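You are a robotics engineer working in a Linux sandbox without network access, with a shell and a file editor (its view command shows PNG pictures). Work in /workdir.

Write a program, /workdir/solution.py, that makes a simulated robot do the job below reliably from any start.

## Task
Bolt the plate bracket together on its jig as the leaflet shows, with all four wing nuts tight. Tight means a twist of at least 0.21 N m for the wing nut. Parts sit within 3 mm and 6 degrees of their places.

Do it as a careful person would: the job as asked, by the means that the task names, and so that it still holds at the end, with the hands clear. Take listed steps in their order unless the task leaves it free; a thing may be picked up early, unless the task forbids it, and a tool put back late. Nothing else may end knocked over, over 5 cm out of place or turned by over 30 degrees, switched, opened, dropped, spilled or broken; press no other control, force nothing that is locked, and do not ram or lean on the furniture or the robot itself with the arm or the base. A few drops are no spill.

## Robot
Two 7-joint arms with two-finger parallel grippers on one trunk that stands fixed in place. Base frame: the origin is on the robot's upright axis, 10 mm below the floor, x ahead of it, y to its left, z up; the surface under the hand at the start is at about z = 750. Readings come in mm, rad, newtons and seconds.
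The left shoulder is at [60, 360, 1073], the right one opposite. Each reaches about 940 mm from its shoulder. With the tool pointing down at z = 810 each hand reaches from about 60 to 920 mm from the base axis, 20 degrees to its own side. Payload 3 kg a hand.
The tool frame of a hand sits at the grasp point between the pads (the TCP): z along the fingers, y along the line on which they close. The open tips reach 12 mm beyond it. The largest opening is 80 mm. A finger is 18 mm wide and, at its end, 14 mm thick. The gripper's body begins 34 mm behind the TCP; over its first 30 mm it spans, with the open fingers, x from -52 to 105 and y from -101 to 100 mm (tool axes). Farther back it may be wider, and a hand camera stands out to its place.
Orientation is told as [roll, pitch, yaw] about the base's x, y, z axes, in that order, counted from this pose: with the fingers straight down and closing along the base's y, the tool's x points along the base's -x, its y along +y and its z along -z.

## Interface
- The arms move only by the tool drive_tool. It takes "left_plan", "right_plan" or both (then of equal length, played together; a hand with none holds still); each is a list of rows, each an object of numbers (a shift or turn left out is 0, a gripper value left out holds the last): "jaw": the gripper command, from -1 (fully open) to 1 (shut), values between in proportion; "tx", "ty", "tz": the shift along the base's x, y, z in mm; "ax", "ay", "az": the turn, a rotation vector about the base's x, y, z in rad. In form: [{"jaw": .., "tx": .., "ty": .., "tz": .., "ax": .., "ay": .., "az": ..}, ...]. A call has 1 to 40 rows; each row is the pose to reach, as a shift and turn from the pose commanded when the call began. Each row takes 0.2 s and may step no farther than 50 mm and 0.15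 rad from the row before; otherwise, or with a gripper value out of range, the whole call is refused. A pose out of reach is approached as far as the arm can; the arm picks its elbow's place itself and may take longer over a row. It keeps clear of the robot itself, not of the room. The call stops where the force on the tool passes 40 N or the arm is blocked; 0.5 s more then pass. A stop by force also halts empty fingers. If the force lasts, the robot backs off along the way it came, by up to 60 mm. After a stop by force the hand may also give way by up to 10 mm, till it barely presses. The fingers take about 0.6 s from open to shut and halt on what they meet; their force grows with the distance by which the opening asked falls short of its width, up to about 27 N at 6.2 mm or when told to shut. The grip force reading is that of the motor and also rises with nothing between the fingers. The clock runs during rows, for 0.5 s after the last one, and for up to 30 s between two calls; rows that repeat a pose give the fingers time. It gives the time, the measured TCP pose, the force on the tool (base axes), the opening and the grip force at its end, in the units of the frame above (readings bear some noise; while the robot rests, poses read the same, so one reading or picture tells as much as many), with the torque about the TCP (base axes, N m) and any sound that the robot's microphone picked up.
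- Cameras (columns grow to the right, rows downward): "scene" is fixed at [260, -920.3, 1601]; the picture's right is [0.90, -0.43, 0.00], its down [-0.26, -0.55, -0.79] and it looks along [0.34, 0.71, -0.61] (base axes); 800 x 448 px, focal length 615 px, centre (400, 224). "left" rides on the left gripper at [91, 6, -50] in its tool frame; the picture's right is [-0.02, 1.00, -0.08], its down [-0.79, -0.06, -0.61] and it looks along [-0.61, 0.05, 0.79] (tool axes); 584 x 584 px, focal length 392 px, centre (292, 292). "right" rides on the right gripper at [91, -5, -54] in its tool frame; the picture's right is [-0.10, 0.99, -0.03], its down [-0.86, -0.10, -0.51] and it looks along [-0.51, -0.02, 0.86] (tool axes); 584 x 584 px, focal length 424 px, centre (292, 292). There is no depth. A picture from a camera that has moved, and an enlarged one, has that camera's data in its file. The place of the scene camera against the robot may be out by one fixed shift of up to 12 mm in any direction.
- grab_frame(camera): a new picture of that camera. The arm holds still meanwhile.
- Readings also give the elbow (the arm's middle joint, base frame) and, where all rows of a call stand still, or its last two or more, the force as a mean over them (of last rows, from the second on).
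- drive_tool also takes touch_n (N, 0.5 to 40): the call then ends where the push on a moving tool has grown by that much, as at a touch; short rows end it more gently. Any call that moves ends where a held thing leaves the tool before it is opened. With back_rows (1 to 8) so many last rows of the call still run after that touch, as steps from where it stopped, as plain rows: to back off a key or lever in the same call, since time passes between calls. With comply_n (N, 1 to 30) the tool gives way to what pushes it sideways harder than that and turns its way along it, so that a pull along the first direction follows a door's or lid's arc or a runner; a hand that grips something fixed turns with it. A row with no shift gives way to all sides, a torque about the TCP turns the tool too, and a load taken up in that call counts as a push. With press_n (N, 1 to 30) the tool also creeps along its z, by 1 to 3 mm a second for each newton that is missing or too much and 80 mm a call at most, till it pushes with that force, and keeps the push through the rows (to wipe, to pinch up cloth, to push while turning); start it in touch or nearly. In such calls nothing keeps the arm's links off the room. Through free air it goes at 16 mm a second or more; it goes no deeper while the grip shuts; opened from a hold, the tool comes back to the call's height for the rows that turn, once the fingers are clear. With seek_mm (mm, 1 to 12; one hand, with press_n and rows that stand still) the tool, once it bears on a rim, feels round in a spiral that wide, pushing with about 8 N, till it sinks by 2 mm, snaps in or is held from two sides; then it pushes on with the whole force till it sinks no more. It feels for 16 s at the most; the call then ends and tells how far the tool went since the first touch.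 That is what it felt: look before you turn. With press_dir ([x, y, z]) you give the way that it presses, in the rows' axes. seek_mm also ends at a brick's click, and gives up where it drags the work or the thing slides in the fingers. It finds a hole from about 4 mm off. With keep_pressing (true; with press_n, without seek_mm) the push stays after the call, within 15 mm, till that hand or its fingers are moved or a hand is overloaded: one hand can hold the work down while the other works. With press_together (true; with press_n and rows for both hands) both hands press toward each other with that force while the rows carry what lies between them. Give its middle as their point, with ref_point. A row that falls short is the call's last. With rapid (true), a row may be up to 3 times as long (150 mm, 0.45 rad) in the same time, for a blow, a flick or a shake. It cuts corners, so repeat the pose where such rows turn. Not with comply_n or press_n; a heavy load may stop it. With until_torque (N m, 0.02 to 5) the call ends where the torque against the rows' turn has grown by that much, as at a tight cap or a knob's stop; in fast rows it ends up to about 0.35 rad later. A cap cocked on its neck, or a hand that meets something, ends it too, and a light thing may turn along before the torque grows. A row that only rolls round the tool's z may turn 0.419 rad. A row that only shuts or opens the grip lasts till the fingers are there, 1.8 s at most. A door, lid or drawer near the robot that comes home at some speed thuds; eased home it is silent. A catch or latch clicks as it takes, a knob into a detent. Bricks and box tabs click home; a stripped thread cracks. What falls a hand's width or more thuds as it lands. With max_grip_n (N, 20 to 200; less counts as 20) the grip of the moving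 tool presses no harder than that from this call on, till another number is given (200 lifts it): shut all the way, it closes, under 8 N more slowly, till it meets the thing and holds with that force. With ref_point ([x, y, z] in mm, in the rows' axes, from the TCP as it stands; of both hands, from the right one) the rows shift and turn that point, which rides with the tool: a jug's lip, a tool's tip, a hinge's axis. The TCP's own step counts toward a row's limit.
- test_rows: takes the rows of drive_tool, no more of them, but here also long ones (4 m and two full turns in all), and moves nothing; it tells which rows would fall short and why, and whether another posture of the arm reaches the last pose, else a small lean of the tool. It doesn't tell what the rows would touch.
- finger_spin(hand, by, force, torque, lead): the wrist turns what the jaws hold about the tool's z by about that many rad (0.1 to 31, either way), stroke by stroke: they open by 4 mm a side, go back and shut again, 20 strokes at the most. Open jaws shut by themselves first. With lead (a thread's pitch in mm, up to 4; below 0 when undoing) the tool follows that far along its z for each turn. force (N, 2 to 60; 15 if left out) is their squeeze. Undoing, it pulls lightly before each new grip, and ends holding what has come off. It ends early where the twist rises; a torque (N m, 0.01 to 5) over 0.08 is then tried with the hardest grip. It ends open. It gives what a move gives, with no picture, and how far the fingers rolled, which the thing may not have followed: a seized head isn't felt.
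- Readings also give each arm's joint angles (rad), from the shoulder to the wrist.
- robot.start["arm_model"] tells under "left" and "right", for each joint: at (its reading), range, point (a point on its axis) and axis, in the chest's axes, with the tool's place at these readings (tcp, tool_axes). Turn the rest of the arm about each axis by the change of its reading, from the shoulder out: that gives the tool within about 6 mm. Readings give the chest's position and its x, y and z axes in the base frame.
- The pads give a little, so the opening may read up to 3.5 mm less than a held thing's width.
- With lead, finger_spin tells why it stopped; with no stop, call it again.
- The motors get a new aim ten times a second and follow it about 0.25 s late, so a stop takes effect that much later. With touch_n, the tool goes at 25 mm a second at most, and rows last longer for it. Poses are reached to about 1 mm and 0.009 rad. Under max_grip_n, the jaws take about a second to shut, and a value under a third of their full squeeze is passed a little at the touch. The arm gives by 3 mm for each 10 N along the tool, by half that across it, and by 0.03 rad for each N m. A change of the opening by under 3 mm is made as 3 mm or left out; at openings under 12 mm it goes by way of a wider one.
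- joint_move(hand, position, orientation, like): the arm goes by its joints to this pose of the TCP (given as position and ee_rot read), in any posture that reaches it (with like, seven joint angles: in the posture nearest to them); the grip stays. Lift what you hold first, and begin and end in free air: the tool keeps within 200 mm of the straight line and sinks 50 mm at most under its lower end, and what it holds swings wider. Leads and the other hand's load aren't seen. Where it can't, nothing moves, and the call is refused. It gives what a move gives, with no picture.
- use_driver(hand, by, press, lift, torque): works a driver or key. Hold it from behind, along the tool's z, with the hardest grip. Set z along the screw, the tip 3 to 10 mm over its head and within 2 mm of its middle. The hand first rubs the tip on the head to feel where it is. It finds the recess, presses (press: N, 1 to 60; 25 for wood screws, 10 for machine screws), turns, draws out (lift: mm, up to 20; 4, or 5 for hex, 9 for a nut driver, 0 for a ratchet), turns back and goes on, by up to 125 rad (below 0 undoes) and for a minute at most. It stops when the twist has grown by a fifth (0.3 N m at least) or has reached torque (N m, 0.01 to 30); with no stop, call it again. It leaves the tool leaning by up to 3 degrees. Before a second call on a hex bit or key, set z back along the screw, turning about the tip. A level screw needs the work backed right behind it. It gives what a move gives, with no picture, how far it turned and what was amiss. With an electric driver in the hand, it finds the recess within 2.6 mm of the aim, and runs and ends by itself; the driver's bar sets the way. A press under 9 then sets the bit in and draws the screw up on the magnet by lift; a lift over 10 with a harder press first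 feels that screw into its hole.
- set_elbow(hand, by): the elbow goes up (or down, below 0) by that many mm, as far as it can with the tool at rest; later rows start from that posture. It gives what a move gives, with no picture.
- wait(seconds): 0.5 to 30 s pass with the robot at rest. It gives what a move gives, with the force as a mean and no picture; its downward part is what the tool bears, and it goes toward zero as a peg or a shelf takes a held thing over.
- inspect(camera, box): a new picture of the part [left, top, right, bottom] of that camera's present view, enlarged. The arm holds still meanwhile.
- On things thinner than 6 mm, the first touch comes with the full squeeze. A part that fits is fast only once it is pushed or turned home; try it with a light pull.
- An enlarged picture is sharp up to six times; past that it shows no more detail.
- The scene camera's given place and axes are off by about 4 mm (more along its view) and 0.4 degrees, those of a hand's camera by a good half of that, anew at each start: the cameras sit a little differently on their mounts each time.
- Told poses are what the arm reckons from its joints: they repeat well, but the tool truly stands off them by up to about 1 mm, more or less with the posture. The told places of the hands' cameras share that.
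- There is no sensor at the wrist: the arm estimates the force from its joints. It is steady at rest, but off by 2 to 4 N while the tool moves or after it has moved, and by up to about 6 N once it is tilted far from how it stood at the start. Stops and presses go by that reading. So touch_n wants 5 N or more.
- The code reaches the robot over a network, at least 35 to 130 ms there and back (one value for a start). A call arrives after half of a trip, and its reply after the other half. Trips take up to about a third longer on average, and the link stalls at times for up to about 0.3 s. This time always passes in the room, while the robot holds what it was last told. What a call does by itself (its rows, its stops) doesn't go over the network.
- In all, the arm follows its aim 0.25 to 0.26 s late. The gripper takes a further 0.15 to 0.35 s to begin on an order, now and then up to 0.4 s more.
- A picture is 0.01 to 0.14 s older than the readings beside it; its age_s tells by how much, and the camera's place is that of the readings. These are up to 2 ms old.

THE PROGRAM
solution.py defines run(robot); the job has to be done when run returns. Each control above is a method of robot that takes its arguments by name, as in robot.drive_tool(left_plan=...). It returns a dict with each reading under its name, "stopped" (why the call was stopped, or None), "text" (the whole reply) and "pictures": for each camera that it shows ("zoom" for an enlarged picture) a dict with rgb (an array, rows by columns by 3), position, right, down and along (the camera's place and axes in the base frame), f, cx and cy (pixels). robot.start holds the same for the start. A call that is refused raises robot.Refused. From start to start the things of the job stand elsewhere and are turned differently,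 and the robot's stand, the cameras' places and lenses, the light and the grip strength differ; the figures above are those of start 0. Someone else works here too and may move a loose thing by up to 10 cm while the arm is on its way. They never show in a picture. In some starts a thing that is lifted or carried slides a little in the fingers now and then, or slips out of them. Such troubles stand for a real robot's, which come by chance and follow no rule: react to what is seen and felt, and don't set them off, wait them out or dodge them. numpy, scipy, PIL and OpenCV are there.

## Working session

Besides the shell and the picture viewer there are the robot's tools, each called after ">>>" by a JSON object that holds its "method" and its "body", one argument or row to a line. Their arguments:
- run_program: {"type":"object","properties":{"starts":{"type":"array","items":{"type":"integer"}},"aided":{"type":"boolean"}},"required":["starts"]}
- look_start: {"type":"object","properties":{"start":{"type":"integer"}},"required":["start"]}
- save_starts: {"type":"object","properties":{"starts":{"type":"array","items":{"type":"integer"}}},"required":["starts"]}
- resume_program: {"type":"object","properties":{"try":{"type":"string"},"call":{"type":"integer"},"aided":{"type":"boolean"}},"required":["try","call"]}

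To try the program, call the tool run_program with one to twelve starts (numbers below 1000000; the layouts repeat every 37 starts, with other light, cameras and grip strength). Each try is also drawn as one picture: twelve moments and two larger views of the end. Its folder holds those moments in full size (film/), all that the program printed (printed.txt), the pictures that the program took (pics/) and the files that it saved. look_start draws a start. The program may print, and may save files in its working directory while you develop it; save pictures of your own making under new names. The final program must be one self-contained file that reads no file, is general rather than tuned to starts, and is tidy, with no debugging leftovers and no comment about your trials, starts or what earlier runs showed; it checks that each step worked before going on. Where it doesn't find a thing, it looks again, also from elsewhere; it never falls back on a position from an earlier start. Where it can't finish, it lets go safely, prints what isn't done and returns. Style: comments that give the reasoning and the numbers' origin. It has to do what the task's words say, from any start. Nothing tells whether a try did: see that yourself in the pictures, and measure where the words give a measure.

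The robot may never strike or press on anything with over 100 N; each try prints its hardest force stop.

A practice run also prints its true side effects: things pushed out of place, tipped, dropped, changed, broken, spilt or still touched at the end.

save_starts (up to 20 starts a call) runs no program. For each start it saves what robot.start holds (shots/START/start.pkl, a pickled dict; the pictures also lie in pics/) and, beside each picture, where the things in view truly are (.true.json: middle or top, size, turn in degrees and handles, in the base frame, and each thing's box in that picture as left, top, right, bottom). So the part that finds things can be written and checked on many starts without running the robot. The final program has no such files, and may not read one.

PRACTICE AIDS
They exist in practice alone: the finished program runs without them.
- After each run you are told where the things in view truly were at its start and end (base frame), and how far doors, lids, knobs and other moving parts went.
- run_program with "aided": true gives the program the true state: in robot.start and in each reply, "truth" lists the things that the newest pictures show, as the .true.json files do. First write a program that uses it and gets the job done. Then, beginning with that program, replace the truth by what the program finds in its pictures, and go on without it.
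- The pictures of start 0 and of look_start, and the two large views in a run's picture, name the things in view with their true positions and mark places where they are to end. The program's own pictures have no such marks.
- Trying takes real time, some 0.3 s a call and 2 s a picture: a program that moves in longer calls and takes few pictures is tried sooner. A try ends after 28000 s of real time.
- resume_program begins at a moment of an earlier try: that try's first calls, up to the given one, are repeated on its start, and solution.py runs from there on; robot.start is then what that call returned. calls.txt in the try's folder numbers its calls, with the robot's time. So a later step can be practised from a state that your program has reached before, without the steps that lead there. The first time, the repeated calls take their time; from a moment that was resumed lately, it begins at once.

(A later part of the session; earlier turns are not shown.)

```bash
cd /workdir && grep -v "drive_tool {'touch_n': 8.0}.*\[\]$\|move ->\|lower ->\|pick $\|check_hold w" runs/011_start19/log.txt | cut -c1-170 | sed 's/  */ /g'
```

```text
 15 28.7 calibrate -> [645.12 277.61 777.57] [ 0.6 0.51 -1.06] [-1.31 0.66 -2.07] (1.1s)
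 21 41.1 measure -> left [ -0.3 -90.33 0.4 ] t0.0 y0.2 [np.float64(0.84)] (0.4s)
 25 47.6 measure -> left [ -0.14 -30.32 0.49] t0.0 y0.0 [np.float64(0.88)] (0.4s)
 29 53.5 measure -> left [-0.01 29.63 0.2 ] t0.0 y0.3 [np.float64(0.86)] (0.4s)
 33 60.0 measure -> left [ 0.12 89.7 0.16] t0.0 y0.2 [np.float64(0.85)] (0.4s)
 33 60.0 survey 
 35 62.9 identify_sheet -> plate [-42.78 310.36 15.23] t0.3 y105.5 0.75 (1.6s)
 35 62.9 identify_sheet -> liner [-43.47 198.62 14.38] t4.7 y84.7 0.93 (1.3s)
 37 69.8 identify_sheet -> plate [-137.33 2.25 14.24] t1.4 y0.7 0.98 (1.6s)
 37 69.8 survey -> ['bolt', 'spacer', 'washer', 'wing nut'] (5.8s)
 50 95.4 calibrate -> [ 695.9 -156.87 761.55] [-0.06 -2.47 -6.84] [ 0.24 -0.91 1.06] (1.0s)
 54 102.3 measure -> right [ -0.24 -90.33 0.6 ] t0.0 y0.0 [np.float64(0.64)] (0.4s)
 58 108.8 measure -> right [ 0.03 -30.44 0.46] t0.0 y-0.2 [np.float64(0.73)] (0.4s)
 58 108.8 survey 
 61 112.3 identify -> [ 14.86 -340.45 8.14] spacer [ 12.06 -342.94 1.04] t0.1 y3.0 [np.float64(0.31), np.float64(0.92), np.float64(0.83), np.float64(0.3)] (0
 62 112.3 identify -> [ 44.96 -308.69 8.15] washer [ 40.69 -306.8 5.59] t6.2 y-1.6 [np.float64(0.25), np.float64(0.8), np.float64(0.88), np.float64(0.28)] (
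 63 112.3 identify -> [-170.99 -365.73 8. ] wing nut [-167.29 -368.79 7.17] t90.0 y-107.5 [np.float64(0.27), np.float64(0.26), np.float64(0.28), np.float64(0.
 64 112.3 identify -> [ -41.11 -348.31 8.1 ] spacer [ -38.69 -349.9 1.2 ] t0.1 y-2.6 [np.float64(0.3), np.float64(0.93), np.float64(0.8), np.float64(0.31)] (0
 65 112.3 identify -> [ -27.14 -219.25 8.06] spacer [ -28.05 -225.34 0.8 ] t0.5 y3.6 [np.float64(0.23), np.float64(0.8), np.float64(0.83), np.float64(0.27)] (0
 66 112.3 identify -> [ -47.25 -319.67 8.08] bolt [ -50.82 -315.66 0.17] t0.4 y-10.2 [np.float64(0.8), np.float64(0.44), np.float64(0.18), np.float64(0.31)] (0
 67 112.3 identify -> [ 30.76 -305.89 8.14] washer [ 40.73 -307.53 7.26] t5.6 y-2.0 [np.float64(0.27), np.float64(0.77), np.float64(0.88), np.float64(0.29)] 
 68 112.3 identify -> [ -0. -338.42 8.13] spacer [ 12.08 -343.04 1.57] t0.1 y-6.6 [np.float64(0.53), np.float64(0.93), np.float64(0.95), np.float64(0.29)] 
 69 112.3 identify -> [-182.66 -379.92 8. ] wing nut [-167.08 -368.8 7.41] t90.4 y-108.0 [np.float64(0.28), np.float64(0.28), np.float64(0.37), np.float64(0.
 70 112.3 identify -> [-176.03 -346.43 7.99] None [np.float64(0.18), np.float64(0.27), np.float64(0.27), np.float64(0.23)] (0.7s)
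 71 112.3 identify -> [ -34.53 -333. 8.1 ] washer [ -38.82 -349.72 15.75] t4.7 y-2.6 [np.float64(0.24), np.float64(0.87), np.float64(0.93), np.float64(0.28)] 
 72 112.3 identify -> [ -43.28 -228.59 8.05] washer [ -32.65 -214.28 0.11] t1.6 y4.3 [np.float64(0.17), np.float64(0.6), np.float64(0.86), np.float64(0.31)] (1
 73 112.3 identify -> [ -53.9 -335.66 8.08] spacer [ -38.59 -349.98 1.61] t0.1 y-3.3 [np.float64(0.23), np.float64(0.91), np.float64(0.94), np.float64(0.27)] 
 74 112.3 identify -> [ 40.12 -292.49 8.14] spacer [ 39.6 -306.47 5.45] t24.4 y-33.9 [np.float64(0.3), np.float64(0.88), np.float64(0.48), np.float64(0.3)] 
 75 112.3 identify -> [-219.27 -386.5 7.98] None [np.float64(0.37), np.float64(0.32), np.float64(0.17), np.float64(0.2)] (0.9s)
 76 112.3 identify -> [ 5.95 -353.13 8.14] spacer [ 12.11 -343.08 1.68] t0.1 y-6.3 [np.float64(0.32), np.float64(0.92), np.float64(0.93), np.float64(0.4)] (
 77 112.3 identify -> [-159.82 -382.83 8.02] None [np.float64(0.33), np.float64(0.31), np.float64(0.29), np.float64(0.25)] (0.8s)
 78 112.3 identify -> [ 35.85 -321.6 8.15] washer [ 41.09 -311.66 16.28] t0.6 y-2.3 [np.float64(0.27), np.float64(0.82), np.float64(0.94), np.float64(0.28)] 
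 79 112.3 identify -> [ -30.46 -361.18 8.11] spacer [ -38.58 -350.01 1.65] t0.2 y-3.4 [np.float64(0.29), np.float64(0.92), np.float64(0.95), np.float64(0.28)] 
 80 112.3 identify -> [ 9.13 -325.27 8.13] washer [ 12.02 -342.82 15.93] t4.7 y-3.1 [np.float64(0.26), np.float64(0.76), np.float64(0.93), np.float64(0.29)] 
 81 112.3 identify -> [-194.18 -356.59 7.98] None [np.float64(0.17), np.float64(0.27), np.float64(0.2), np.float64(0.23)] (0.7s)
 82 112.3 identify -> [ -10.41 -211.78 8.07] None [np.float64(0.16), np.float64(0.3), np.float64(0.11), np.float64(0.21)] (0.7s)
 83 112.3 identify -> [-153.68 -355.85 8.01] None [np.float64(0.26), np.float64(0.24), np.float64(0.14), np.float64(0.31)] (0.7s)
 84 112.3 identify -> [ -23.96 -346.52 8.11] washer [ -43.69 -345.34 0.92] t8.4 y-36.4 [np.float64(0.3), np.float64(0.73), np.float64(0.85), np.float64(0.24)] 
 87 136.3 identify -> [-180.66 -234.61 7.95] wing nut [-188.73 -232.09 6.73] t90.5 y93.3 [np.float64(0.21), np.float64(0.32), np.float64(0.29), np.float64(0.85
 88 136.3 identify -> [-211.62 -199.25 7.91] wing nut [-208.82 -193.4 6.76] t90.2 y-52.2 [np.float64(0.3), np.float64(0.32), np.float64(0.41), np.float64(0.72
 89 136.3 identify -> [-233.22 -186.51 7.89] None [np.float64(0.3), np.float64(0.28), np.float64(0.18), np.float64(0.2)] (0.7s)
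 90 136.3 identify -> [-192.58 -214.06 7.93] None [np.float64(0.19), np.float64(0.2), np.float64(0.2), np.float64(0.24)] (0.7s)
 91 136.3 identify -> [-172.35 -216.83 7.95] wing nut [-186.5 -236.56 13.26] t90.2 y94.4 [np.float64(0.19), np.float64(0.23), np.float64(0.19), np.float64(0.78
 92 136.3 identify -> [-167.17 -251.61 7.96] None [np.float64(0.16), np.float64(0.25), np.float64(0.3), np.float64(0.29)] (0.8s)
 93 136.3 identify -> [-197.6 -185.45 7.92] None [np.float64(0.27), np.float64(0.23), np.float64(0.21), np.float64(0.36)] (1.1s)
 94 136.3 identify -> [-209.73 -223.18 7.92] None [np.float64(0.31), np.float64(0.23), np.float64(0.19), np.float64(0.22)] (0.8s)
 97 146.1 identify -> [ 99.94 -390.69 8.22] spacer [ 105.62 -383.93 8.33] t83.9 y110.1 [np.float64(0.36), np.float64(0.66), np.float64(0.29), np.float64(0.27)
 100 150.2 identify -> [ -43.81 -146.38 8.02] bolt [ -45.84 -140.59 0.01] t0.2 y0.7 [np.float64(0.87), np.float64(0.5), np.float64(0.18), np.float64(0.32)] (0.6
 101 150.2 identify -> [ -84.37 -164.62 8. ] washer [ -84.82 -170.81 10.63] t1.0 y0.6 [np.float64(0.26), np.float64(0.72), np.float64(0.92), np.float64(0.26)] (
 102 150.2 identify -> [ 51.63 -146.41 8.09] bolt [ 55.28 -140.82 0.42] t0.4 y48.5 [np.float64(0.88), np.float64(0.62), np.float64(0.23), np.float64(0.41)] (1
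 105 155.9 identify -> [-207.49 -49.4 7.86] None [np.float64(0.29), np.float64(0.42), np.float64(0.3), np.float64(0.27)] (0.6s)
 106 155.9 identify -> [-207.9 -138.34 7.89] bolt [-211.31 -132.64 -0.05] t0.4 y18.1 [np.float64(0.83), np.float64(0.25), np.float64(0.26), np.float64(0.3)] (0.
 107 155.9 identify -> [-221.54 -64.87 7.85] None [np.float64(0.43), np.float64(0.72), np.float64(0.46), np.float64(0.25)] (1.5s)
 108 155.9 identify -> [-196.11 -73.3 7.88] None [np.float64(0.22), np.float64(0.26), np.float64(0.27), np.float64(0.22)] (0.5s)
 113 164.9 identify -> [-186.62 -69.12 7.88] None [np.float64(0.23), np.float64(0.33), np.float64(0.16), np.float64(0.17)] (0.6s)
 116 167.9 identify -> [-207.6 32.4 7.83] None [np.float64(0.32), np.float64(0.49), np.float64(0.37), np.float64(0.36)] (0.6s)
 117 167.9 identify -> [-207.19 2.16 7.84] None [np.float64(0.34), np.float64(0.44), np.float64(0.37), np.float64(0.32)] (0.5s)
 118 167.9 identify -> [-206.94 -23.61 7.85] None [np.float64(0.34), np.float64(0.34), np.float64(0.35), np.float64(0.31)] (0.5s)
 119 167.9 identify -> [-210.24 -59.22 7.86] None [np.float64(0.23), np.float64(0.37), np.float64(0.39), np.float64(0.29)] (0.5s)
 120 167.9 identify -> [-209.89 54.8 7.82] None [np.float64(0.28), np.float64(0.36), np.float64(0.34), np.float64(0.25)] (0.6s)
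 121 167.9 identify -> [-193.71 14.61 7.85] None [np.float64(0.32), np.float64(0.34), np.float64(0.37), np.float64(0.28)] (0.5s)
 122 167.9 identify -> [-221.61 19.51 7.82] None [np.float64(0.55), np.float64(0.56), np.float64(0.32), np.float64(0.4)] (1.8s)
 123 167.9 identify -> [-193.53 -54.43 7.87] None [np.float64(0.39), np.float64(0.36), np.float64(0.43), np.float64(0.27)] (0.6s)
 124 167.9 identify -> [-221.71 -8.91 7.83] None [np.float64(0.28), np.float64(0.49), np.float64(0.47), np.float64(0.32)] (1.3s)
 125 167.9 identify -> [-191.33 41.64 7.84] None [np.float64(0.36), np.float64(0.36), np.float64(0.29), np.float64(0.31)] (0.5s)
 126 167.9 identify -> [-192.99 -12.86 7.86] None [np.float64(0.32), np.float64(0.28), np.float64(0.27), np.float64(0.31)] (0.5s)
 127 167.9 identify -> [-223.55 -30.86 7.84] None [np.float64(0.31), np.float64(0.32), np.float64(0.47), np.float64(0.27)] (1.0s)
 128 167.9 identify -> [-191.38 -34.84 7.87] None [np.float64(0.37), np.float64(0.34), np.float64(0.27), np.float64(0.27)] (0.5s)
 129 167.9 identify -> [-226.93 45.33 7.81] None [np.float64(0.27), np.float64(0.26), np.float64(0.23), np.float64(0.25)] (0.8s)
 130 167.9 identify -> [-226.33 -48.9 7.84] None [np.float64(0.25), np.float64(0.24), np.float64(0.27), np.float64(0.27)] (0.8s)
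 138 194.4 identify -> [-208.56 -37.39 7.85] None [np.float64(0.42), np.float64(0.56), np.float64(0.37), np.float64(0.34)] (0.5s)
 139 194.4 identify -> [-168.82 145.98 7.82] wing nut [-162.26 142.38 6.4 ] t90.3 y-128.5 [np.float64(0.31), np.float64(0.64), np.float64(0.3), np.float64(0.8
 140 194.4 identify -> [-203.23 -8.33 7.85] None [np.float64(0.43), np.float64(0.65), np.float64(0.39), np.float64(0.38)] (0.5s)
 141 194.4 identify -> [-221.5 -41.08 7.85] None [np.float64(0.54), np.float64(0.6), np.float64(0.48), np.float64(0.51)] (1.4s)
 142 194.4 identify -> [-187.66 139.26 7.8 ] None [np.float64(0.28), np.float64(0.6), np.float64(0.32), np.float64(0.27)] (0.9s)
 143 194.4 identify -> [-198.76 50.18 7.83] None [np.float64(0.36), np.float64(0.69), np.float64(0.35), np.float64(0.4)] (0.6s)
 144 194.4 identify -> [-165.17 167.81 7.81] washer [-164.4 153.4 7.91] t39.0 y-26.9 [np.float64(0.23), np.float64(0.37), np.float64(0.56), np.float64(0.3)]
 145 194.4 identify -> [-224.68 32.22 7.82] None [np.float64(0.44), np.float64(0.53), np.float64(0.35), np.float64(0.52)] (1.4s)
 146 194.4 identify -> [-197.63 32.92 7.84] None [np.float64(0.41), np.float64(0.49), np.float64(0.26), np.float64(0.29)] (0.5s)
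 147 194.4 identify -> [-154.73 133.93 7.83] wing nut [-162.31 142.4 6.56] t90.1 y-128.9 [np.float64(0.21), np.float64(0.62), np.float64(0.15), np.float64(0.
 148 194.4 identify -> [-197.17 -45.95 7.87] None [np.float64(0.4), np.float64(0.63), np.float64(0.26), np.float64(0.32)] (0.6s)
 149 194.4 identify -> [-174.94 125.62 7.82] None [np.float64(0.21), np.float64(0.6), np.float64(0.32), np.float64(0.27)] (1.0s)
 150 194.4 identify -> [-149.59 156.01 7.83] None [np.float64(0.24), np.float64(0.36), np.float64(0.27), np.float64(0.29)] (0.9s)
 150 194.4 survey -> [] (59.2s)
 150 194.4 choose bolt [-90. 17.8]
 154 214.4 measure -> left [ -45.54 -141.34 0.54] t0.1 y1.7 [np.float64(0.89)] (0.4s)
 158 219.5 . drive_tool {'touch_n': 8.0} F [0.5, 3.0, 1.0] T [-0.18, 0.09, 0.06] w 14.0 at [ -45.41 -140.78 36.89] ["left joints allow a turn about the tool's z o
 160 223.0 pick -> w 4.3 hold [-0.39 0.06 37.08] (0.1s)
 163 226.0 check_hold -> [-0.22 -0.13 -0.63] [ 0.18 -0.42 -0.63] [np.float64(0.8)] (0.0s)
 164 227.3 settle_at -> [0.02 0.05 0.48] [-0.13 -0.07 0.13] (0.0s)
 164 227.3 line_up -> part at [ -0.31 -90.33 24.05] t0.2 y0.0 (0.2s)
 165 228.3 . drive_tool {'touch_n': 8.0} F [0.8, 2.0, 2.8] T [-0.2, 0.29, 0.04] w 4.3 at [ 0.19 -90.02 54.8 ] ["left joints allow a turn about the tool's z of: [2.9
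 168 231.3 confirm -> ['[ -0.03 -90.31 17.97] t0.1 y0.3'] [np.float64(0.78)] (0.0s)
 168 231.3 choose bolt [-30. 17.8]
 172 239.0 measure -> left [ -50.05 -316.04 0.49] t0.1 y-10.4 [np.float64(0.88)] (0.4s)
 176 246.9 . drive_tool {'touch_n': 8.0} F [2.2, 1.5, -1.6] T [-0.07, 0.32, -0.05] w 13.7 at [ -50.08 -315.72 37.05] ["left joints allow a turn about the tool's z
 178 250.4 pick -> w 4.7 hold [-0.33 0. 37.04] (0.1s)
 181 254.6 check_hold -> [-0.04 -0.01 -0.21] [-0.08 -1.03 0.05] [np.float64(0.74)] (0.0s)
 182 256.0 settle_at -> [-0.35 0.44 0.46] [ 0.03 -0.16 0.17] (0.0s)
 182 256.0 line_up -> part at [ 0.31 -30.66 24.05] t0.2 y-0.2 (0.2s)
 183 256.9 . drive_tool {'touch_n': 8.0} F [0.1, 0.8, 3.7] T [0.03, 0.21, -0.02] w 4.7 at [ 0.13 -30.32 55.18] ["left joints allow a turn about the tool's z of: [3.
 186 260.3 confirm -> ['[ -0.07 -30.42 18.27] t0.1 y-0.1'] [np.float64(0.8)] (0.0s)
 186 260.3 choose bolt [30. 17.8]
 190 268.1 measure -> left [-211.05 -133.4 -0.23] t0.1 y19.1 [np.float64(0.91)] (0.4s)
 194 274.4 . drive_tool {'touch_n': 8.0} F [0.9, 1.9, -0.2] T [-0.11, -0.08, -0.14] w 14.0 at [-210.77 -133.24 37.06] ["left joints allow a turn about the tool's 
 196 277.7 pick -> w 4.7 hold [-0.14 0.03 36.85] (0.1s)
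 199 281.7 check_hold -> [-0.02 0.03 -0.21] [-0.07 -0.42 -0.31] [np.float64(0.82)] (0.0s)
 200 283.1 settle_at -> [-0.21 -0.47 0.31] [-0.16 0.1 0.19] (0.0s)
 200 283.1 line_up -> part at [ 0.42 30.21 23.92] t0.2 y0.1 (0.2s)
 201 284.3 . drive_tool {'touch_n': 8.0} F [2.3, 1.2, 0.5] T [-0.18, 0.08, -0.14] w 4.7 at [ 0.18 29.68 54.66] ["left joints allow a turn about the tool's z of: [2.61
 204 287.3 confirm -> ['[-0.04 29.44 18.01] t0.5 y0.7'] [np.float64(0.83)] (0.0s)
 204 287.3 choose bolt [90. 17.8]
 208 294.7 measure -> left [ 55.17 -141.29 0.08] t0.1 y48.1 [np.float64(0.92)] (0.5s)
 212 301.8 . drive_tool {'touch_n': 8.0} F [0.0, 1.7, -0.5] T [-0.01, 0.11, -0.04] w 14.0 at [ 55.7 -141.41 36.86] ["left joints allow a turn about the tool's z
 214 304.9 pick -> w 4.7 hold [ 0.32 0.04 36.75] (0.1s)
 217 308.9 check_hold -> [-0.21 -0.24 -0.59] [ 0.38 -0.48 -0.43] [np.float64(0.78)] (0.0s)
 218 310.3 settle_at -> [-0.22 -0.1 -0.18] [ 0.18 -0.11 -0.3 ] (0.0s)
 218 310.3 line_up -> part at [ 0.51 89.75 24.58] t0.2 y0.5 (0.2s)
 219 311.2 . drive_tool {'touch_n': 8.0} F [-0.2, 1.7, 2.6] T [-0.11, 0.31, -0.05] w 4.7 at [ 0.62 89.49 54.44] ["left joints allow a turn about the tool's z of: [1.9
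 222 314.8 confirm -> ['[-0.04 89.52 18.22] t0.9 y1.6'] [np.float64(0.63)] (0.0s)
 222 314.8 choose plate [ 0. 21.6]
 226 321.8 measure -> left [-137.29 2.02 14. ] t0.1 y0.8 [np.float64(0.9)] (0.4s)
 230 327.2 . drive_tool {'touch_n': 8.0} F [1.7, 2.1, 0.2] T [-0.27, 0.27, 0.0] w 63.7 at [-137.19 1.82 20.16] ["left joints allow a turn about the tool's z of
 232 331.0 pick -> w 54.7 hold [ 0.12 -0.01 6.26] (0.1s)
 234 333.0 check_hold -> [-0.01 -0.11 0.26] [-0.13 -0.11 -0.06] [np.float64(0.89)] (0.0s)
 236 335.6 settle_at -> [-0.34 0.12 -0.24] [-0.14 -0.06 0.17] (0.0s)
 236 335.6 line_up -> part at [ 0.21 -0.41 59.65] t0.1 y-0.3 (0.1s)
 237 337.8 . drive_tool {'touch_n': 8.0} F [0.2, 1.7, -0.4] T [-0.07, 0.14, 0.05] w 54.7 at [-0.08 -0.03 28.67] ["left joints allow a turn about the tool's z of: [2.9
 240 341.1 confirm -> ['[ 0.21 0.32 22.15] t0.0 y-0.3'] [np.float64(0.91)] (0.1s)
 240 341.1 choose liner [ 0. 24.6]
 244 348.8 measure -> left [-43.17 198.28 14.05] t0.2 y84.8 [np.float64(0.85)] (0.4s)
 248 353.9 . drive_tool {'touch_n': 8.0} F [1.4, 1.6, -0.6] T [-0.08, 0.3, -0.04] w 63.7 at [-43.39 198.14 24.46] ["left joints allow a turn about the tool's z of:
< truncated lines 133-155 >
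...h_n': 8.0} F [-0.6, 0.7, 0.8] T [-0.1, -0.01, 0.06] w 16.9 at [ 0.34 -30.62 45.98] ["left joints allow a turn about the tool's z of: [
 295 443.1 confirm -> ['[ 0.01 -29.82 30.14] t0.2 y45.1'] [np.float64(1.0)] (0.0s)
 295 443.1 choose spacer [30. 29.6]
 299 458.6 measure -> left [ 12.32 -342.43 1.06] t0.1 y7.8 [np.float64(0.94)] (0.4s)
 303 465.8 . drive_tool {'touch_n': 8.0} F [1.4, 1.8, 0.0] T [-0.08, 0.2, -0.03] w 25.9 at [ 11.75 -343.25 16.11] ["left joints allow a turn about the tool's z o
 305 469.1 pick -> w 16.2 hold [ 2.97 -0.01 15.72] (0.1s)
 307 472.3 check_hold -> [-0.17 0.42 -0.56] [-0.06 -0.19 0.37] [np.float64(0.94)] (0.0s)
 308 473.7 settle_at -> [-0.24 0.17 -0.2 ] [-0.08 -0.27 -0.19] (0.0s)
 308 473.7 line_up -> part at [ 0.48 29.83 59.45] t0.3 y30.5 (0.2s)
 309 475.5 . drive_tool {'touch_n': 8.0} F [0.6, 1.4, 0.4] T [-0.12, -0.02, -0.14] w 16.2 at [ 0.19 28.18 45.56] ["left joints allow a turn about the tool's z of: [5.
 312 478.4 confirm -> ['[ 0.79 28.42 30.54] t0.1 y30.8'] [np.float64(0.95)] (0.0s)
 312 478.4 choose spacer [90. 29.6]
 316 492.0 measure -> left None [np.float64(0.39)] (0.4s)
 316 492.0 !! Trying again: no spacer is where one was seen.
 317 493.2 choose spacer [90. 29.6]
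 322 512.3 measure -> right None [np.float64(0.26)] (0.4s)
 322 512.3 !! Trying again: no spacer is where one was seen.
 323 513.5 survey 
 326 517.3 identify -> [ 46.53 -314.71 8.15] spacer [ 40.91 -311.31 1.85] t0.1 y-1.9 [np.float64(0.9), np.float64(0.94), np.float64(0.29)] (0.7s)
 327 517.3 identify -> [ 95.75 -384.12 8.22] spacer [ 87.91 -390.34 -1.24] t79.5 y-90.0 [np.float64(0.57), np.float64(0.13), np.float64(0.28)] (0.9s)
 327 517.3 survey -> [] (1.8s)
 327 517.3 choose spacer [90. 29.6]
 332 535.5 measure -> left [ 41.55 -311.31 0.66] t0.5 y-15.0 [np.float64(0.93)] (0.4s)
 336 542.8 . drive_tool {'touch_n': 8.0} F [-0.4, 2.1, 0.5] T [-0.06, -0.06, -0.06] w 25.9 at [ 41.91 -311.92 18.72] ["left joints allow a turn about the tool's 
 338 546.3 pick -> w 16.2 hold [ 0.7 0.04 19.75] (0.1s)
 340 549.7 check_hold -> [ 0.06 0.08 -0.54] [0.21 0.3 1.44] [np.float64(0.96)] (0.0s)
 343 553.4 settle_at -> [ 0.45 -0.31 0.09] [-0.19 -0.14 -0.1 ] (0.0s)
 343 553.4 line_up -> part at [ 0.17 89.96 59.24] t0.2 y15.3 (0.2s)
 344 555.2 . drive_tool {'touch_n': 8.0} F [0.9, 1.1, 0.3] T [-0.23, 0.19, -0.02] w 16.2 at [ 0.92 89.29 49.24] ["left joints allow a turn about the tool's z of: [4.1
 347 558.3 confirm -> ['[-0.24 89.55 30.25] t0.2 y14.8'] [np.float64(0.89)] (0.0s)
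 347 558.3 choose plate [ 0. 45.6]
 351 566.1 measure -> left [-42.43 310.35 14.28] t0.0 y105.4 [np.float64(0.86)] (0.4s)
 355 572.1 . drive_tool {'touch_n': 8.0} F [0.4, 2.3, 0.4] T [-0.22, 0.07, 0.02] w 63.4 at [-42.64 309.85 20.82] ["left joints allow a turn about the tool's z of: 
 357 575.5 pick -> w 54.7 hold [-0.26 0. 6.79] (0.1s)
 359 579.6 check_hold -> [-0.39 -0.26 0.01] [ 0.16 0.02 -0.04] [np.float64(0.9)] (0.0s)
 361 582.3 settle_at -> [ 0.33 -0.08 0.34] [-0.29 -0.09 0.05] (0.0s)
 361 582.3 line_up -> part at [-0.47 -0.2 59.07] t0.3 y-0.2 (0.1s)
 362 583.5 . drive_tool {'touch_n': 8.0} F [-0.1, 1.7, 0.3] T [-0.21, 0.01, -0.02] w 54.7 at [ 0.1 0.38 52.97] ["left joints allow a turn about the tool's z of: [2.
 365 586.6 confirm -> ['[-0.17 0.02 46.29] t0.1 y-0.3'] [np.float64(0.89)] (0.1s)
 365 586.6 choose washer [-90. 48.6]
 369 599.5 measure -> left [ -85.47 -286.16 10.72] t0.6 y17.6 [np.float64(0.97)] (0.4s)
 373 606.2 . drive_tool {'touch_n': 8.0} F [0.9, 0.3, -0.3] T [-0.03, 0.09, 0.11] w 25.9 at [ -86.39 -286.6 21.51] ["left joints allow a turn about the tool's z 
 375 609.6 pick -> w 16.6 hold [ 0.96 -0. 9.81] (0.1s)
 377 612.0 check_hold -> [0.35 0.02 1.21] [-0.19 -0. -0.32] [np.float64(1.0)] (0.0s)
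 378 613.4 settle_at -> [0.26 0.03 0.12] [-0.27 0.18 0.21] (0.0s)
 378 613.4 line_up -> part at [ -0.05 -89.72 59.42] t0.3 y30.0 (0.2s)
 379 614.3 . drive_tool {'touch_n': 8.0} F [-0.7, 1.3, 1.2] T [-0.08, -0.1, -0.02] w 16.6 at [ -0.61 -90.82 63.6 ] ["left joints allow a turn about the tool's z of: 
 382 617.3 confirm -> ['[ -0.64 -90.15 48.8 ] t0.7 y30.0'] [np.float64(0.97)] (0.0s)
 382 617.3 choose washer [-30. 48.6]
 386 630.4 measure -> left [ -85.53 -343.98 10.68] t0.7 y-16.6 [np.float64(0.98)] (0.4s)
 390 637.2 . drive_tool {'touch_n': 8.0} F [-0.8, 3.0, -0.5] T [-0.38, 0.05, -0.07] w 25.6 at [ -86.55 -344.1 21.33] ["left joints allow a turn about the tool's 
 392 640.5 pick -> w 16.6 hold [ 0.2 -0. 9.94] (0.1s)
 394 643.5 check_hold -> [ 0.25 -0.34 1.01] [-0.37 0.6 0.14] [np.float64(0.97)] (0.0s)
 396 646.1 settle_at -> [-0.03 0.35 0.08] [-0.29 0. -0.19] (0.0s)
 396 646.1 line_up -> part at [ -0.02 -30.58 59.53] t0.3 y15.2 (0.2s)
 397 647.0 . drive_tool {'touch_n': 8.0} F [0.0, 0.3, 0.6] T [-0.01, -0.02, -0.02] w 16.6 at [ 0.33 -31.21 63.08] ["left joints allow a turn about the tool's z of: 
 400 650.0 confirm -> ['[ 0.27 -30.47 49.37] t0.2 y15.1'] [np.float64(0.92)] (0.0s)
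 400 650.0 choose washer [30. 48.6]
 404 659.9 measure -> left [ -84.59 -228.37 10.2 ] t1.0 y-18.4 [np.float64(0.97)] (0.4s)
 408 665.1 . drive_tool {'touch_n': 8.0} F [1.6, 2.6, -0.3] T [-0.25, 0.2, -0.15] w 25.9 at [ -84.23 -228.68 21.99] ["left joints allow a turn about the tool's z 
 410 668.5 pick -> w 16.6 hold [ 0.47 -0.01 10.33] (0.1s)
 412 671.1 check_hold -> [0.41 0.14 1.08] [-0.19 0.97 -1.25] [np.float64(0.97)] (0.0s)
 414 673.6 settle_at -> [-0.2 0.47 0.05] [ 0.1 -0.3 -0.07] (0.0s)
 414 673.6 line_up -> part at [ 0.4 28.77 59.35] t0.3 y0.4 (0.2s)
 415 674.6 . drive_tool {'touch_n': 8.0} F [-0.7, 0.8, -0.1] T [0.0, -0.07, -0.04] w 16.6 at [ 1.08 28.49 63.76] ["left joints allow a turn about the tool's z of: [4.
 418 677.4 confirm -> ['[ 0.2 28.8 49.11] t0.3 y0.4'] [np.float64(0.96)] (0.0s)
 418 677.4 choose washer [90. 48.6]
 422 687.3 measure -> left [ -84.77 -171.09 10.13] t1.3 y0.2 [np.float64(0.98)] (0.5s)
 426 696.8 . drive_tool {'touch_n': 8.0} F [-0.2, 1.7, -0.2] T [-0.22, 0.02, -0.14] w 25.9 at [ -84.36 -172.08 21.87] ["left joints allow a turn about the tool's 
 428 700.4 pick -> w 16.6 hold [-0.12 -0. 10.23] (0.1s)
 430 702.9 check_hold -> [ 0.38 -0.07 1.04] [-0.39 -1.45 1.07] [np.float64(0.98)] (0.0s)
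 432 705.5 settle_at -> [-0.27 -0.2 0.31] [ 0.2 -0.15 -0.29] (0.0s)
 432 705.5 line_up -> part at [ 1.13 90.31 58.96] t0.2 y30.5 (0.2s)
 433 706.5 . drive_tool {'touch_n': 8.0} F [1.1, 1.7, 3.0] T [-0.15, 0.24, -0.06] w 16.6 at [ 1.11 90.19 62.54] ["left joints allow a turn about the tool's z of: [5.4
 436 709.4 confirm -> ['[ 0.69 89.59 49.33] t0.2 y30.0'] [np.float64(0.83)] (0.0s)
 436 709.4 choose wing nut [-90. 50.2]
 440 738.6 measure -> left [-167.41 -370.76 6.37] t90.1 y-108.4 [np.float64(0.9)] (0.6s)
 444 748.8 . drive_tool {'touch_n': 8.0} F [0.2, 2.5, 3.1] T [-0.05, 0.14, -0.02] w 38.9 at [-181.58 -365.83 13.47] ["left joints allow a turn about the tool's z 
 446 752.1 pick -> w 30.2 hold [-13.92 -0.02 8.16] (0.1s)
 448 758.7 check_hold -> [ 0.06 -0.23 -0.16] [-0.36 0.73 0.04] [np.float64(0.91)] (0.0s)
 450 762.0 . drive_tool {'touch_n': 8.0} F [1.0, 0.1, 1.0] T [0.12, -0.13, -0.08] w 30.2 at [-181.68 -340.53 19.86] ["left joints allow a turn about the tool's z of
 453 765.3 identify -> [-179.07 -339.77 11.02] None [np.float64(0.53)] (0.4s)
 453 765.3 !! Trying again: the wing nut isn't where it was let go.
 454 766.7 survey 
 458 778.3 identify -> [-184.84 -341.08 7.98] None [np.float64(0.51)] (0.4s)
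 459 778.3 identify -> [-222.27 -390.06 7.97] None [np.float64(0.33)] (0.7s)
 460 778.3 identify -> [-183.12 -322.6 7.98] None [np.float64(0.38)] (0.4s)
 461 778.3 identify -> [-188.58 -357.98 7.99] None [np.float64(0.44)] (0.4s)
 470 790.7 identify -> [-208.59 26.19 7.83] None [np.float64(0.36)] (0.3s)
 471 790.7 identify -> [-208.27 3.81 7.84] None [np.float64(0.48)] (0.4s)
 472 790.7 identify -> [-208.2 -41.57 7.86] None [np.float64(0.39)] (0.4s)
 473 790.7 identify -> [-210.07 50.4 7.82] None [np.float64(0.3)] (0.3s)
 474 790.7 identify -> [-207.97 -17.08 7.85] None [np.float64(0.38)] (0.4s)
 475 790.7 identify -> [-211.31 -59.14 7.86] None [np.float64(0.53)] (1.0s)
 476 790.7 identify -> [-195.19 -54.88 7.87] None [np.float64(0.41)] (0.4s)
 477 790.7 identify -> [-192.15 36.55 7.84] None [np.float64(0.35)] (0.4s)
 478 790.7 identify -> [-222.18 -28.06 7.84] None [np.float64(0.32)] (0.5s)
 479 790.7 identify -> [-194.24 -31.06 7.86] None [np.float64(0.38)] (0.3s)
 480 790.7 identify -> [-191.99 12.59 7.85] None [np.float64(0.34)] (0.3s)
 481 790.7 identify -> [-225.23 17.07 7.82] None [np.float64(0.31)] (0.4s)
 482 790.7 identify -> [-224.34 -4.86 7.83] None [np.float64(0.3)] (0.5s)
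 483 790.7 identify -> [-194.57 64.19 7.83] None [np.float64(0.25)] (0.3s)
 484 790.7 identify -> [-192.24 -8.73 7.86] None [np.float64(0.32)] (0.3s)
 485 790.7 identify -> [-227.32 40.76 7.81] None [np.float64(0.26)] (0.4s)
 486 790.7 identify -> [-224.98 -46.55 7.84] None [np.float64(0.26)] (0.5s)
 487 790.7 identify -> [-213.34 -75.79 7.86] None [np.float64(0.15)] (0.5s)
 492 808.8 identify -> [-185.2 -68.89 7.88] None [np.float64(0.19)] (0.3s)
 500 824.7 identify -> [-210.16 -49.13 7.86] None [np.float64(0.48)] (0.4s)
 501 824.7 identify -> [-202.85 -8.53 7.85] None [np.float64(0.36)] (0.4s)
 502 824.7 identify -> [-199.26 52.87 7.83] None [np.float64(0.35)] (0.4s)
 503 824.7 identify -> [-202.3 -59.82 7.87] None [np.float64(0.37)] (0.4s)
 504 824.7 identify -> [-196.94 -45.53 7.87] None [np.float64(0.35)] (0.4s)
 509 831.6 identify -> [142.98 158.54 8.05] None [np.float64(0.27)] (0.6s)
 514 837.6 identify -> [-158.58 160.65 7.82] wing nut [-158.79 142.37 13.06] t90.2 y-129.7 [np.float64(0.81)] (0.6s)
 523 853.3 identify -> [-223.25 383.52 7.69] None [np.float64(0.32)] (0.6s)
 532 865.9 identify -> [ 98.14 382.94 7.93] None [np.float64(0.17)] (0.5s)
 536 872.4 identify -> [ 99.52 -394.45 8.22] None [np.float64(0.19)] (0.5s)
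 540 878.0 identify -> [-227. 654.16 7.58] None [np.float64(0.27)] (0.3s)
 541 878.0 identify -> [-223.25 607.62 7.6 ] None [np.float64(0.26)] (0.3s)
 542 878.0 identify -> [-138.88 607.91 7.67] None [np.float64(0.26)] (0.3s)
 543 878.0 identify -> [-214.86 639.72 7.6 ] None [np.float64(0.31)] (0.3s)
 544 878.0 identify -> [-141.51 644.09 7.65] None [np.float64(0.18)] (0.3s)
 545 878.0 identify -> [-236.82 618.97 7.59] None [np.float64(0.27)] (0.3s)
 546 878.0 identify -> [-116.64 616.13 7.68] None [np.float64(0.24)] (0.3s)
 547 878.0 identify -> [-153.6 620.77 7.65] None [np.float64(0.21)] (0.3s)
 548 878.0 identify -> [-207.3 620.57 7.61] None [np.float64(0.27)] (0.3s)
 549 878.0 identify -> [-208.36 663.32 7.59] None [np.float64(0.28)] (0.4s)
 552 884.0 identify -> [-43.79 662.62 7.72] None [np.float64(0.25)] (0.3s)
 553 884.0 identify -> [-42.93 609.46 7.74] None [np.float64(0.22)] (0.3s)
 554 884.0 identify -> [-32.12 648.04 7.73] None [np.float64(0.25)] (0.3s)
 555 884.0 identify -> [-56.92 620.26 7.73] None [np.float64(0.19)] (0.3s)
 556 884.0 identify -> [-57.29 643.8 7.72] None [np.float64(0.17)] (0.3s)
 557 884.0 identify -> [-26.8 679.87 7.73] None [np.float64(0.28)] (0.3s)
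 558 884.0 identify -> [-25.36 622.28 7.75] None [np.float64(0.25)] (0.3s)
 561 888.8 identify -> [153.54 674.09 7.87] None [np.float64(0.24)] (0.3s)
 562 888.8 identify -> [ 54.24 609.85 7.82] None [np.float64(0.24)] (0.3s)
 563 888.8 identify -> [146.68 607.48 7.89] None [np.float64(0.26)] (0.3s)
 564 888.8 identify -> [133.75 677.9 7.85] None [np.float64(0.26)] (0.3s)
 565 888.8 identify -> [135.15 655.93 7.86] None [np.float64(0.21)] (0.3s)
 566 888.8 identify -> [168.32 616.08 7.9 ] None [np.float64(0.19)] (0.3s)
 567 888.8 identify -> [130.58 616.93 7.87] None [np.float64(0.2)] (0.3s)
 568 888.8 identify -> [162.19 655.94 7.88] None [np.float64(0.2)] (0.3s)
 569 888.8 identify -> [ 69.28 621.17 7.82] None [np.float64(0.26)] (0.3s)
 569 888.8 survey -> ['wing nut'] (25.6s)
 569 888.8 choose wing nut [-90. 50.2]
 574 917.1 measure -> right [-188.03 -234.36 7.25] t91.2 y94.4 [np.float64(0.86)] (0.4s)
 578 927.3 . drive_tool {'touch_n': 8.0} F [0.9, 1.0, 3.2] T [-0.05, -0.01, -0.02] w 38.9 at [-172.89 -233.16 13.82] ["right joints allow a turn about the tool's 
 580 930.6 pick -> w 30.2 hold [-14.51 0.01 8.46] (0.1s)
 582 934.4 check_hold -> [-0.05 -0.05 -0.71] [0.19 1.47 1.24] [np.float64(0.81)] (0.0s)
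 584 937.5 . drive_tool {'touch_n': 8.0} F [-2.1, 2.2, 3.5] T [-0.09, 0.31, -0.15] w 30.2 at [-182.48 -0.13 19.73] ["right joints allow a turn about the tool's z 
 587 941.3 identify -> [-179.73 0.14 10.55] None [np.float64(0.5)] (0.3s)
 587 941.3 !! Trying again: the wing nut isn't where it was let go.
 588 942.7 survey 
 592 955.0 identify -> [-211.75 37.01 7.82] None [np.float64(0.43)] (0.5s)
 593 955.0 identify -> [-210.5 17.44 7.83] None [np.float64(0.4)] (0.3s)
 594 955.0 identify -> [-213.15 -30.49 7.85] wing nut [-218.9 -25.41 6.29] t87.4 y93.7 [np.float64(0.59)] (0.6s)
 595 955.0 identify -> [-210.49 -3.24 7.84] None [np.float64(0.46)] (0.5s)
 596 955.0 identify -> [-210.51 55.42 7.82] wing nut [-218.97 45.8 6.51] t87.4 y95.4 [np.float64(0.64)] (1.0s)
 597 955.0 identify -> [-184.81 1.54 7.86] wing nut [-183.7 -0.25 0.3 ] t1.6 y110.0 [np.float64(0.72)] (0.3s)
 598 955.0 identify -> [-213.22 -54.13 7.86] None [np.float64(0.43)] (0.5s)
 599 955.0 identify -> [-197.24 -19.74 7.86] wing nut [-219.24 -27.86 14.48] t87.5 y93.3 [np.float64(0.56)] (0.6s)
 600 955.0 identify -> [-196.24 -43.27 7.87] None [np.float64(0.48)] (0.7s)
 601 955.0 identify -> [-193.21 20.67 7.84] None [np.float64(0.27)] (0.4s)
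 602 955.0 identify -> [-177.51 -19.37 7.87] None [np.float64(0.25)] (0.4s)
 603 955.0 identify -> [-196.39 44.84 7.83] None [np.float64(0.54)] (0.5s)
 604 955.0 identify -> [-226.08 26.22 7.82] None [np.float64(0.4)] (0.6s)
 605 955.0 identify -> [-225.56 47.8 7.81] None [np.float64(0.39)] (0.5s)
 606 955.0 identify -> [-226.53 6.24 7.82] None [np.float64(0.38)] (0.6s)
 607 955.0 identify -> [-219.75 69.83 7.81] None [np.float64(0.43)] (0.6s)
 608 955.0 identify -> [-227. -14.95 7.83] None [np.float64(0.31)] (0.4s)
 609 955.0 identify -> [-197.89 66.52 7.82] None [np.float64(0.41)] (0.5s)
 610 955.0 identify -> [-229.69 -41.54 7.84] None [np.float64(0.32)] (0.5s)
 610 955.0 survey -> [] (10.5s)
 610 955.0 choose wing nut [-90. 50.2]
 614 983.2 measure -> left [-184.11 -0.13 0.04] t0.2 y112.6 [np.float64(0.85)] (0.4s)
 618 993.3 . drive_tool {'touch_n': 8.0} F [0.1, 1.7, 1.5] T [-0.16, 0.04, -0.06] w 40.0 at [-184.08 0.26 16.53] ["left joints allow a turn about the tool's z 
 620 996.6 pick -> w 31.3 hold [ 0.22 0.02 16.1 ] (0.1s)
 622 1001.0 check_hold -> [ 0.07 -0.23 -0.49] [ 0.04 -0.35 0.11] [np.float64(0.9)] (0.0s)
 623 1002.4 settle_at -> [-0.05 -0.36 0.05] [-0.15 0.05 -0.09] (0.0s)
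 623 1002.4 line_up -> part at [ -0.26 -89.96 59.5 ] t0.2 y0.3 (0.2s)
 623 1002.4 !! fitted 15 real 1015
```

```bash
cd /workdir && awk '$1>165' runs/011_start3/log.txt | cut -c1-330 | sed 's/  */ /g' | head -50
```

```text
 169 264.5 measure -> left [-233.3 -282.39 -8.98] t0.2 y30.8 [np.float64(0.76)] (0.4s)
 169 264.5 move -> fit bolt at [-233.3 -282.39 -8.93] t0.2 y30.8 cost 0.06 grip 0.00 L [-233.31 -282.3 28.07] lean0 roll-44 (0.2s)
 169 264.5 pick 
 173 270.5 . drive_tool {'touch_n': 8.0} F [-0.8, -1.0, 0.3] T [0.2, -0.14, 0.12] w 14.1 at [-232.7 -283.31 25.69] ["left joints allow a turn about the tool's z of: [3.491, -3.491]"]
 173 270.5 lower -> -2.39 L [-233.31 -282.3 28.07] lean0 roll-44 (0.0s)
 175 274.0 pick -> w 4.6 hold [ 0.9 -0.14 34.01] (0.1s)
 177 278.6 check_hold w 4.6
 178 278.6 check_hold -> [ 2.37 -0.15 -1.72] [-0.32 -4.26 1.53] [np.float64(0.74)] (0.2s)
 182 283.9 settle_at -> [ 0.21 -0.51 0.77] [-0.2 0.25 0.17] (0.0s)
 182 283.9 line_up -> part at [-1.15 30.34 22.95] t0.3 y-0.2 (0.4s)
 183 285.1 . drive_tool {'touch_n': 8.0} F [4.3, -1.4, 0.5] T [-0.01, -0.14, 0.08] w 4.6 at [-2.69 27.11 52.31] ["left joints allow a turn about the tool's z of: [2.269, -4.538]", "stopped in row 2 (left hand): the force on the tool changed by as much as was asked; the commanded pose now lies on the row's line, as far along 
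 183 285.1 lower -> 4.43 L [-2.89 25.78 47.88] lean5 roll-110 (0.0s)
 184 296.6 . drive_tool {'press_n': 6, 'seek_mm': 2.5} F [-9.9, 0.1, 8.3] T [0.21, -0.17, -0.11] w 4.6 at [ 1.5 33.4 52.31] ["left joints allow a turn about the tool's z of: [2.269, -4.538]", 'the left tool went since the first touch: [4.8, 5.9, 0.0]']
 185 297.4 . drive_tool {'touch_n': 8.0} F [-10.1, 0.9, 12.2] T [0.08, -0.15, 0.06] w 4.6 at [ 1.4 33.4 52.31] ["left joints allow a turn about the tool's z of: [2.269, -4.538]"]
 185 297.4 lower -> 2.93 L [ 1.5 33.4 49.38] lean5 roll-111 (0.0s)
 185 297.4 !! Trying again: the bolt didn't go down onto its seat.
 189 305.6 . drive_tool {'touch_n': 8.0} F [0.0, -0.2, 1.4] T [0.04, 0.1, -0.13] w 4.6 at [-231.63 -282.93 32.29] ["left joints allow a turn about the tool's z of: [3.491, -3.491]", "stopped in row 8 (left hand): the force on the tool changed by as much as was asked; the commanded pose now lies on the row's line, as far al
 189 305.6 lower -> 3.21 L [-233.31 -282.29 29.07] lean0 roll-44 (0.0s)
 191 309.0 choose bolt [30. 17.8]
 191 309.0 move -> fit bolt at [-231.63 -281.18 0.05] t4.7 y29.8 cost 0.06 grip 0.00 L [-232.01 -278.61 36.95] lean0 roll-45 (0.2s)
 191 309.0 move -> fit bolt at [103.38 -53.17 0.06] t0.6 y24.5 cost 0.41 grip 0.38 L [102.71 -53.37 37.03] lean6 roll0 (0.8s)
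 195 317.3 measure -> left None [np.float64(0.19)] (0.4s)
 195 317.3 !! Trying again: no bolt is where one was seen.
 196 318.4 survey 
 199 320.4 identify -> [-244.6 -308.9 8.07] bolt [-244.49 -298.96 -3.24] t95.2 y24.9 [np.float64(0.67), np.float64(0.52), np.float64(0.29), np.float64(0.35)] (0.4s)
 200 320.4 identify -> [-240.09 -295.18 8.06] None [np.float64(0.3), np.float64(0.62), np.float64(0.29), np.float64(0.25)] (0.8s)
 201 320.4 identify -> [-253.64 -296.35 8.06] None [np.float64(0.3), np.float64(0.66), np.float64(0.26), np.float64(0.29)] (1.1s)
 202 320.4 identify -> [-206.58 -254.91 8.05] wing nut [-198.21 -271.57 13.77] t91.2 y-112.2 [np.float64(0.27), np.float64(0.31), np.float64(0.18), np.float64(0.84)] (0.9s)
 202 320.4 survey -> [] (3.3s)
 202 320.4 choose bolt [30. 17.8]
 202 320.4 move -> fit bolt at [103.38 -53.17 0.06] t0.6 y24.5 cost 0.41 grip 0.38 L [102.71 -53.37 37.03] lean6 roll0 (0.8s)
 202 320.4 move -> none (0.0s)
 206 333.0 measure -> left [103.21 -54.43 -0.14] t0.2 y24.7 [np.float64(0.71)] (0.4s)
 206 333.0 move -> fit bolt at [103.21 -54.43 0.02] t0.2 y24.7 cost 0.41 grip 0.38 L [102.56 -54.32 36.99] lean6 roll0 (0.3s)
 206 333.0 pick 
 210 340.8 . drive_tool {'touch_n': 8.0} F [-0.1, 0.2, -0.9] T [0.2, -0.17, 0.01] w 13.7 at [102.01 -54.37 37.78] ["left joints allow a turn about the tool's z of: [4.014, -2.269]"]
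 210 340.8 lower -> 0.79 L [102.56 -54.32 36.99] lean6 roll0 (0.0s)
 212 344.3 pick -> w 4.4 hold [ 2.91 0.08 37.77] (0.1s)
 214 347.8 check_hold w 4.4
 215 347.8 check_hold -> [ 0.04 -0.23 0.14] [ 0.22 -0.12 -0.1 ] [np.float64(0.77)] (0.0s)
 217 350.4 settle_at -> [-0.08 0.1 0.08] [ 0.28 -0.13 0.15] (0.0s)
 217 350.4 line_up -> part at [-1.41 29.12 23.61] t0.3 y-0.2 (0.2s)
 218 351.6 . drive_tool {'touch_n': 8.0} F [-0.4, 0.3, 1.5] T [0.09, -0.04, 0.23] w 4.4 at [-1.88 29.97 55.51] ["left joints allow a turn about the tool's z of: [3.665, -3.142]", "stopped in row 2 (left hand): the force on the tool changed by as much as was asked; the commanded pose now lies on the row's line, as far along a
 218 351.6 lower -> 1.62 L [-2.07 30.16 53.89] lean6 roll-30 (0.0s)
 221 354.8 confirm -> ['[-1.34 29.19 17.48] t0.5 y0.5'] [np.float64(0.73)] (0.0s)
 221 354.8 choose bolt [90. 17.8]
 221 354.8 move -> none (0.0s)
 221 354.8 !! Trying again: no bolt can be taken.
 222 355.9 choose bolt [90. 17.8]
 222 355.9 move -> none (0.0s)
```

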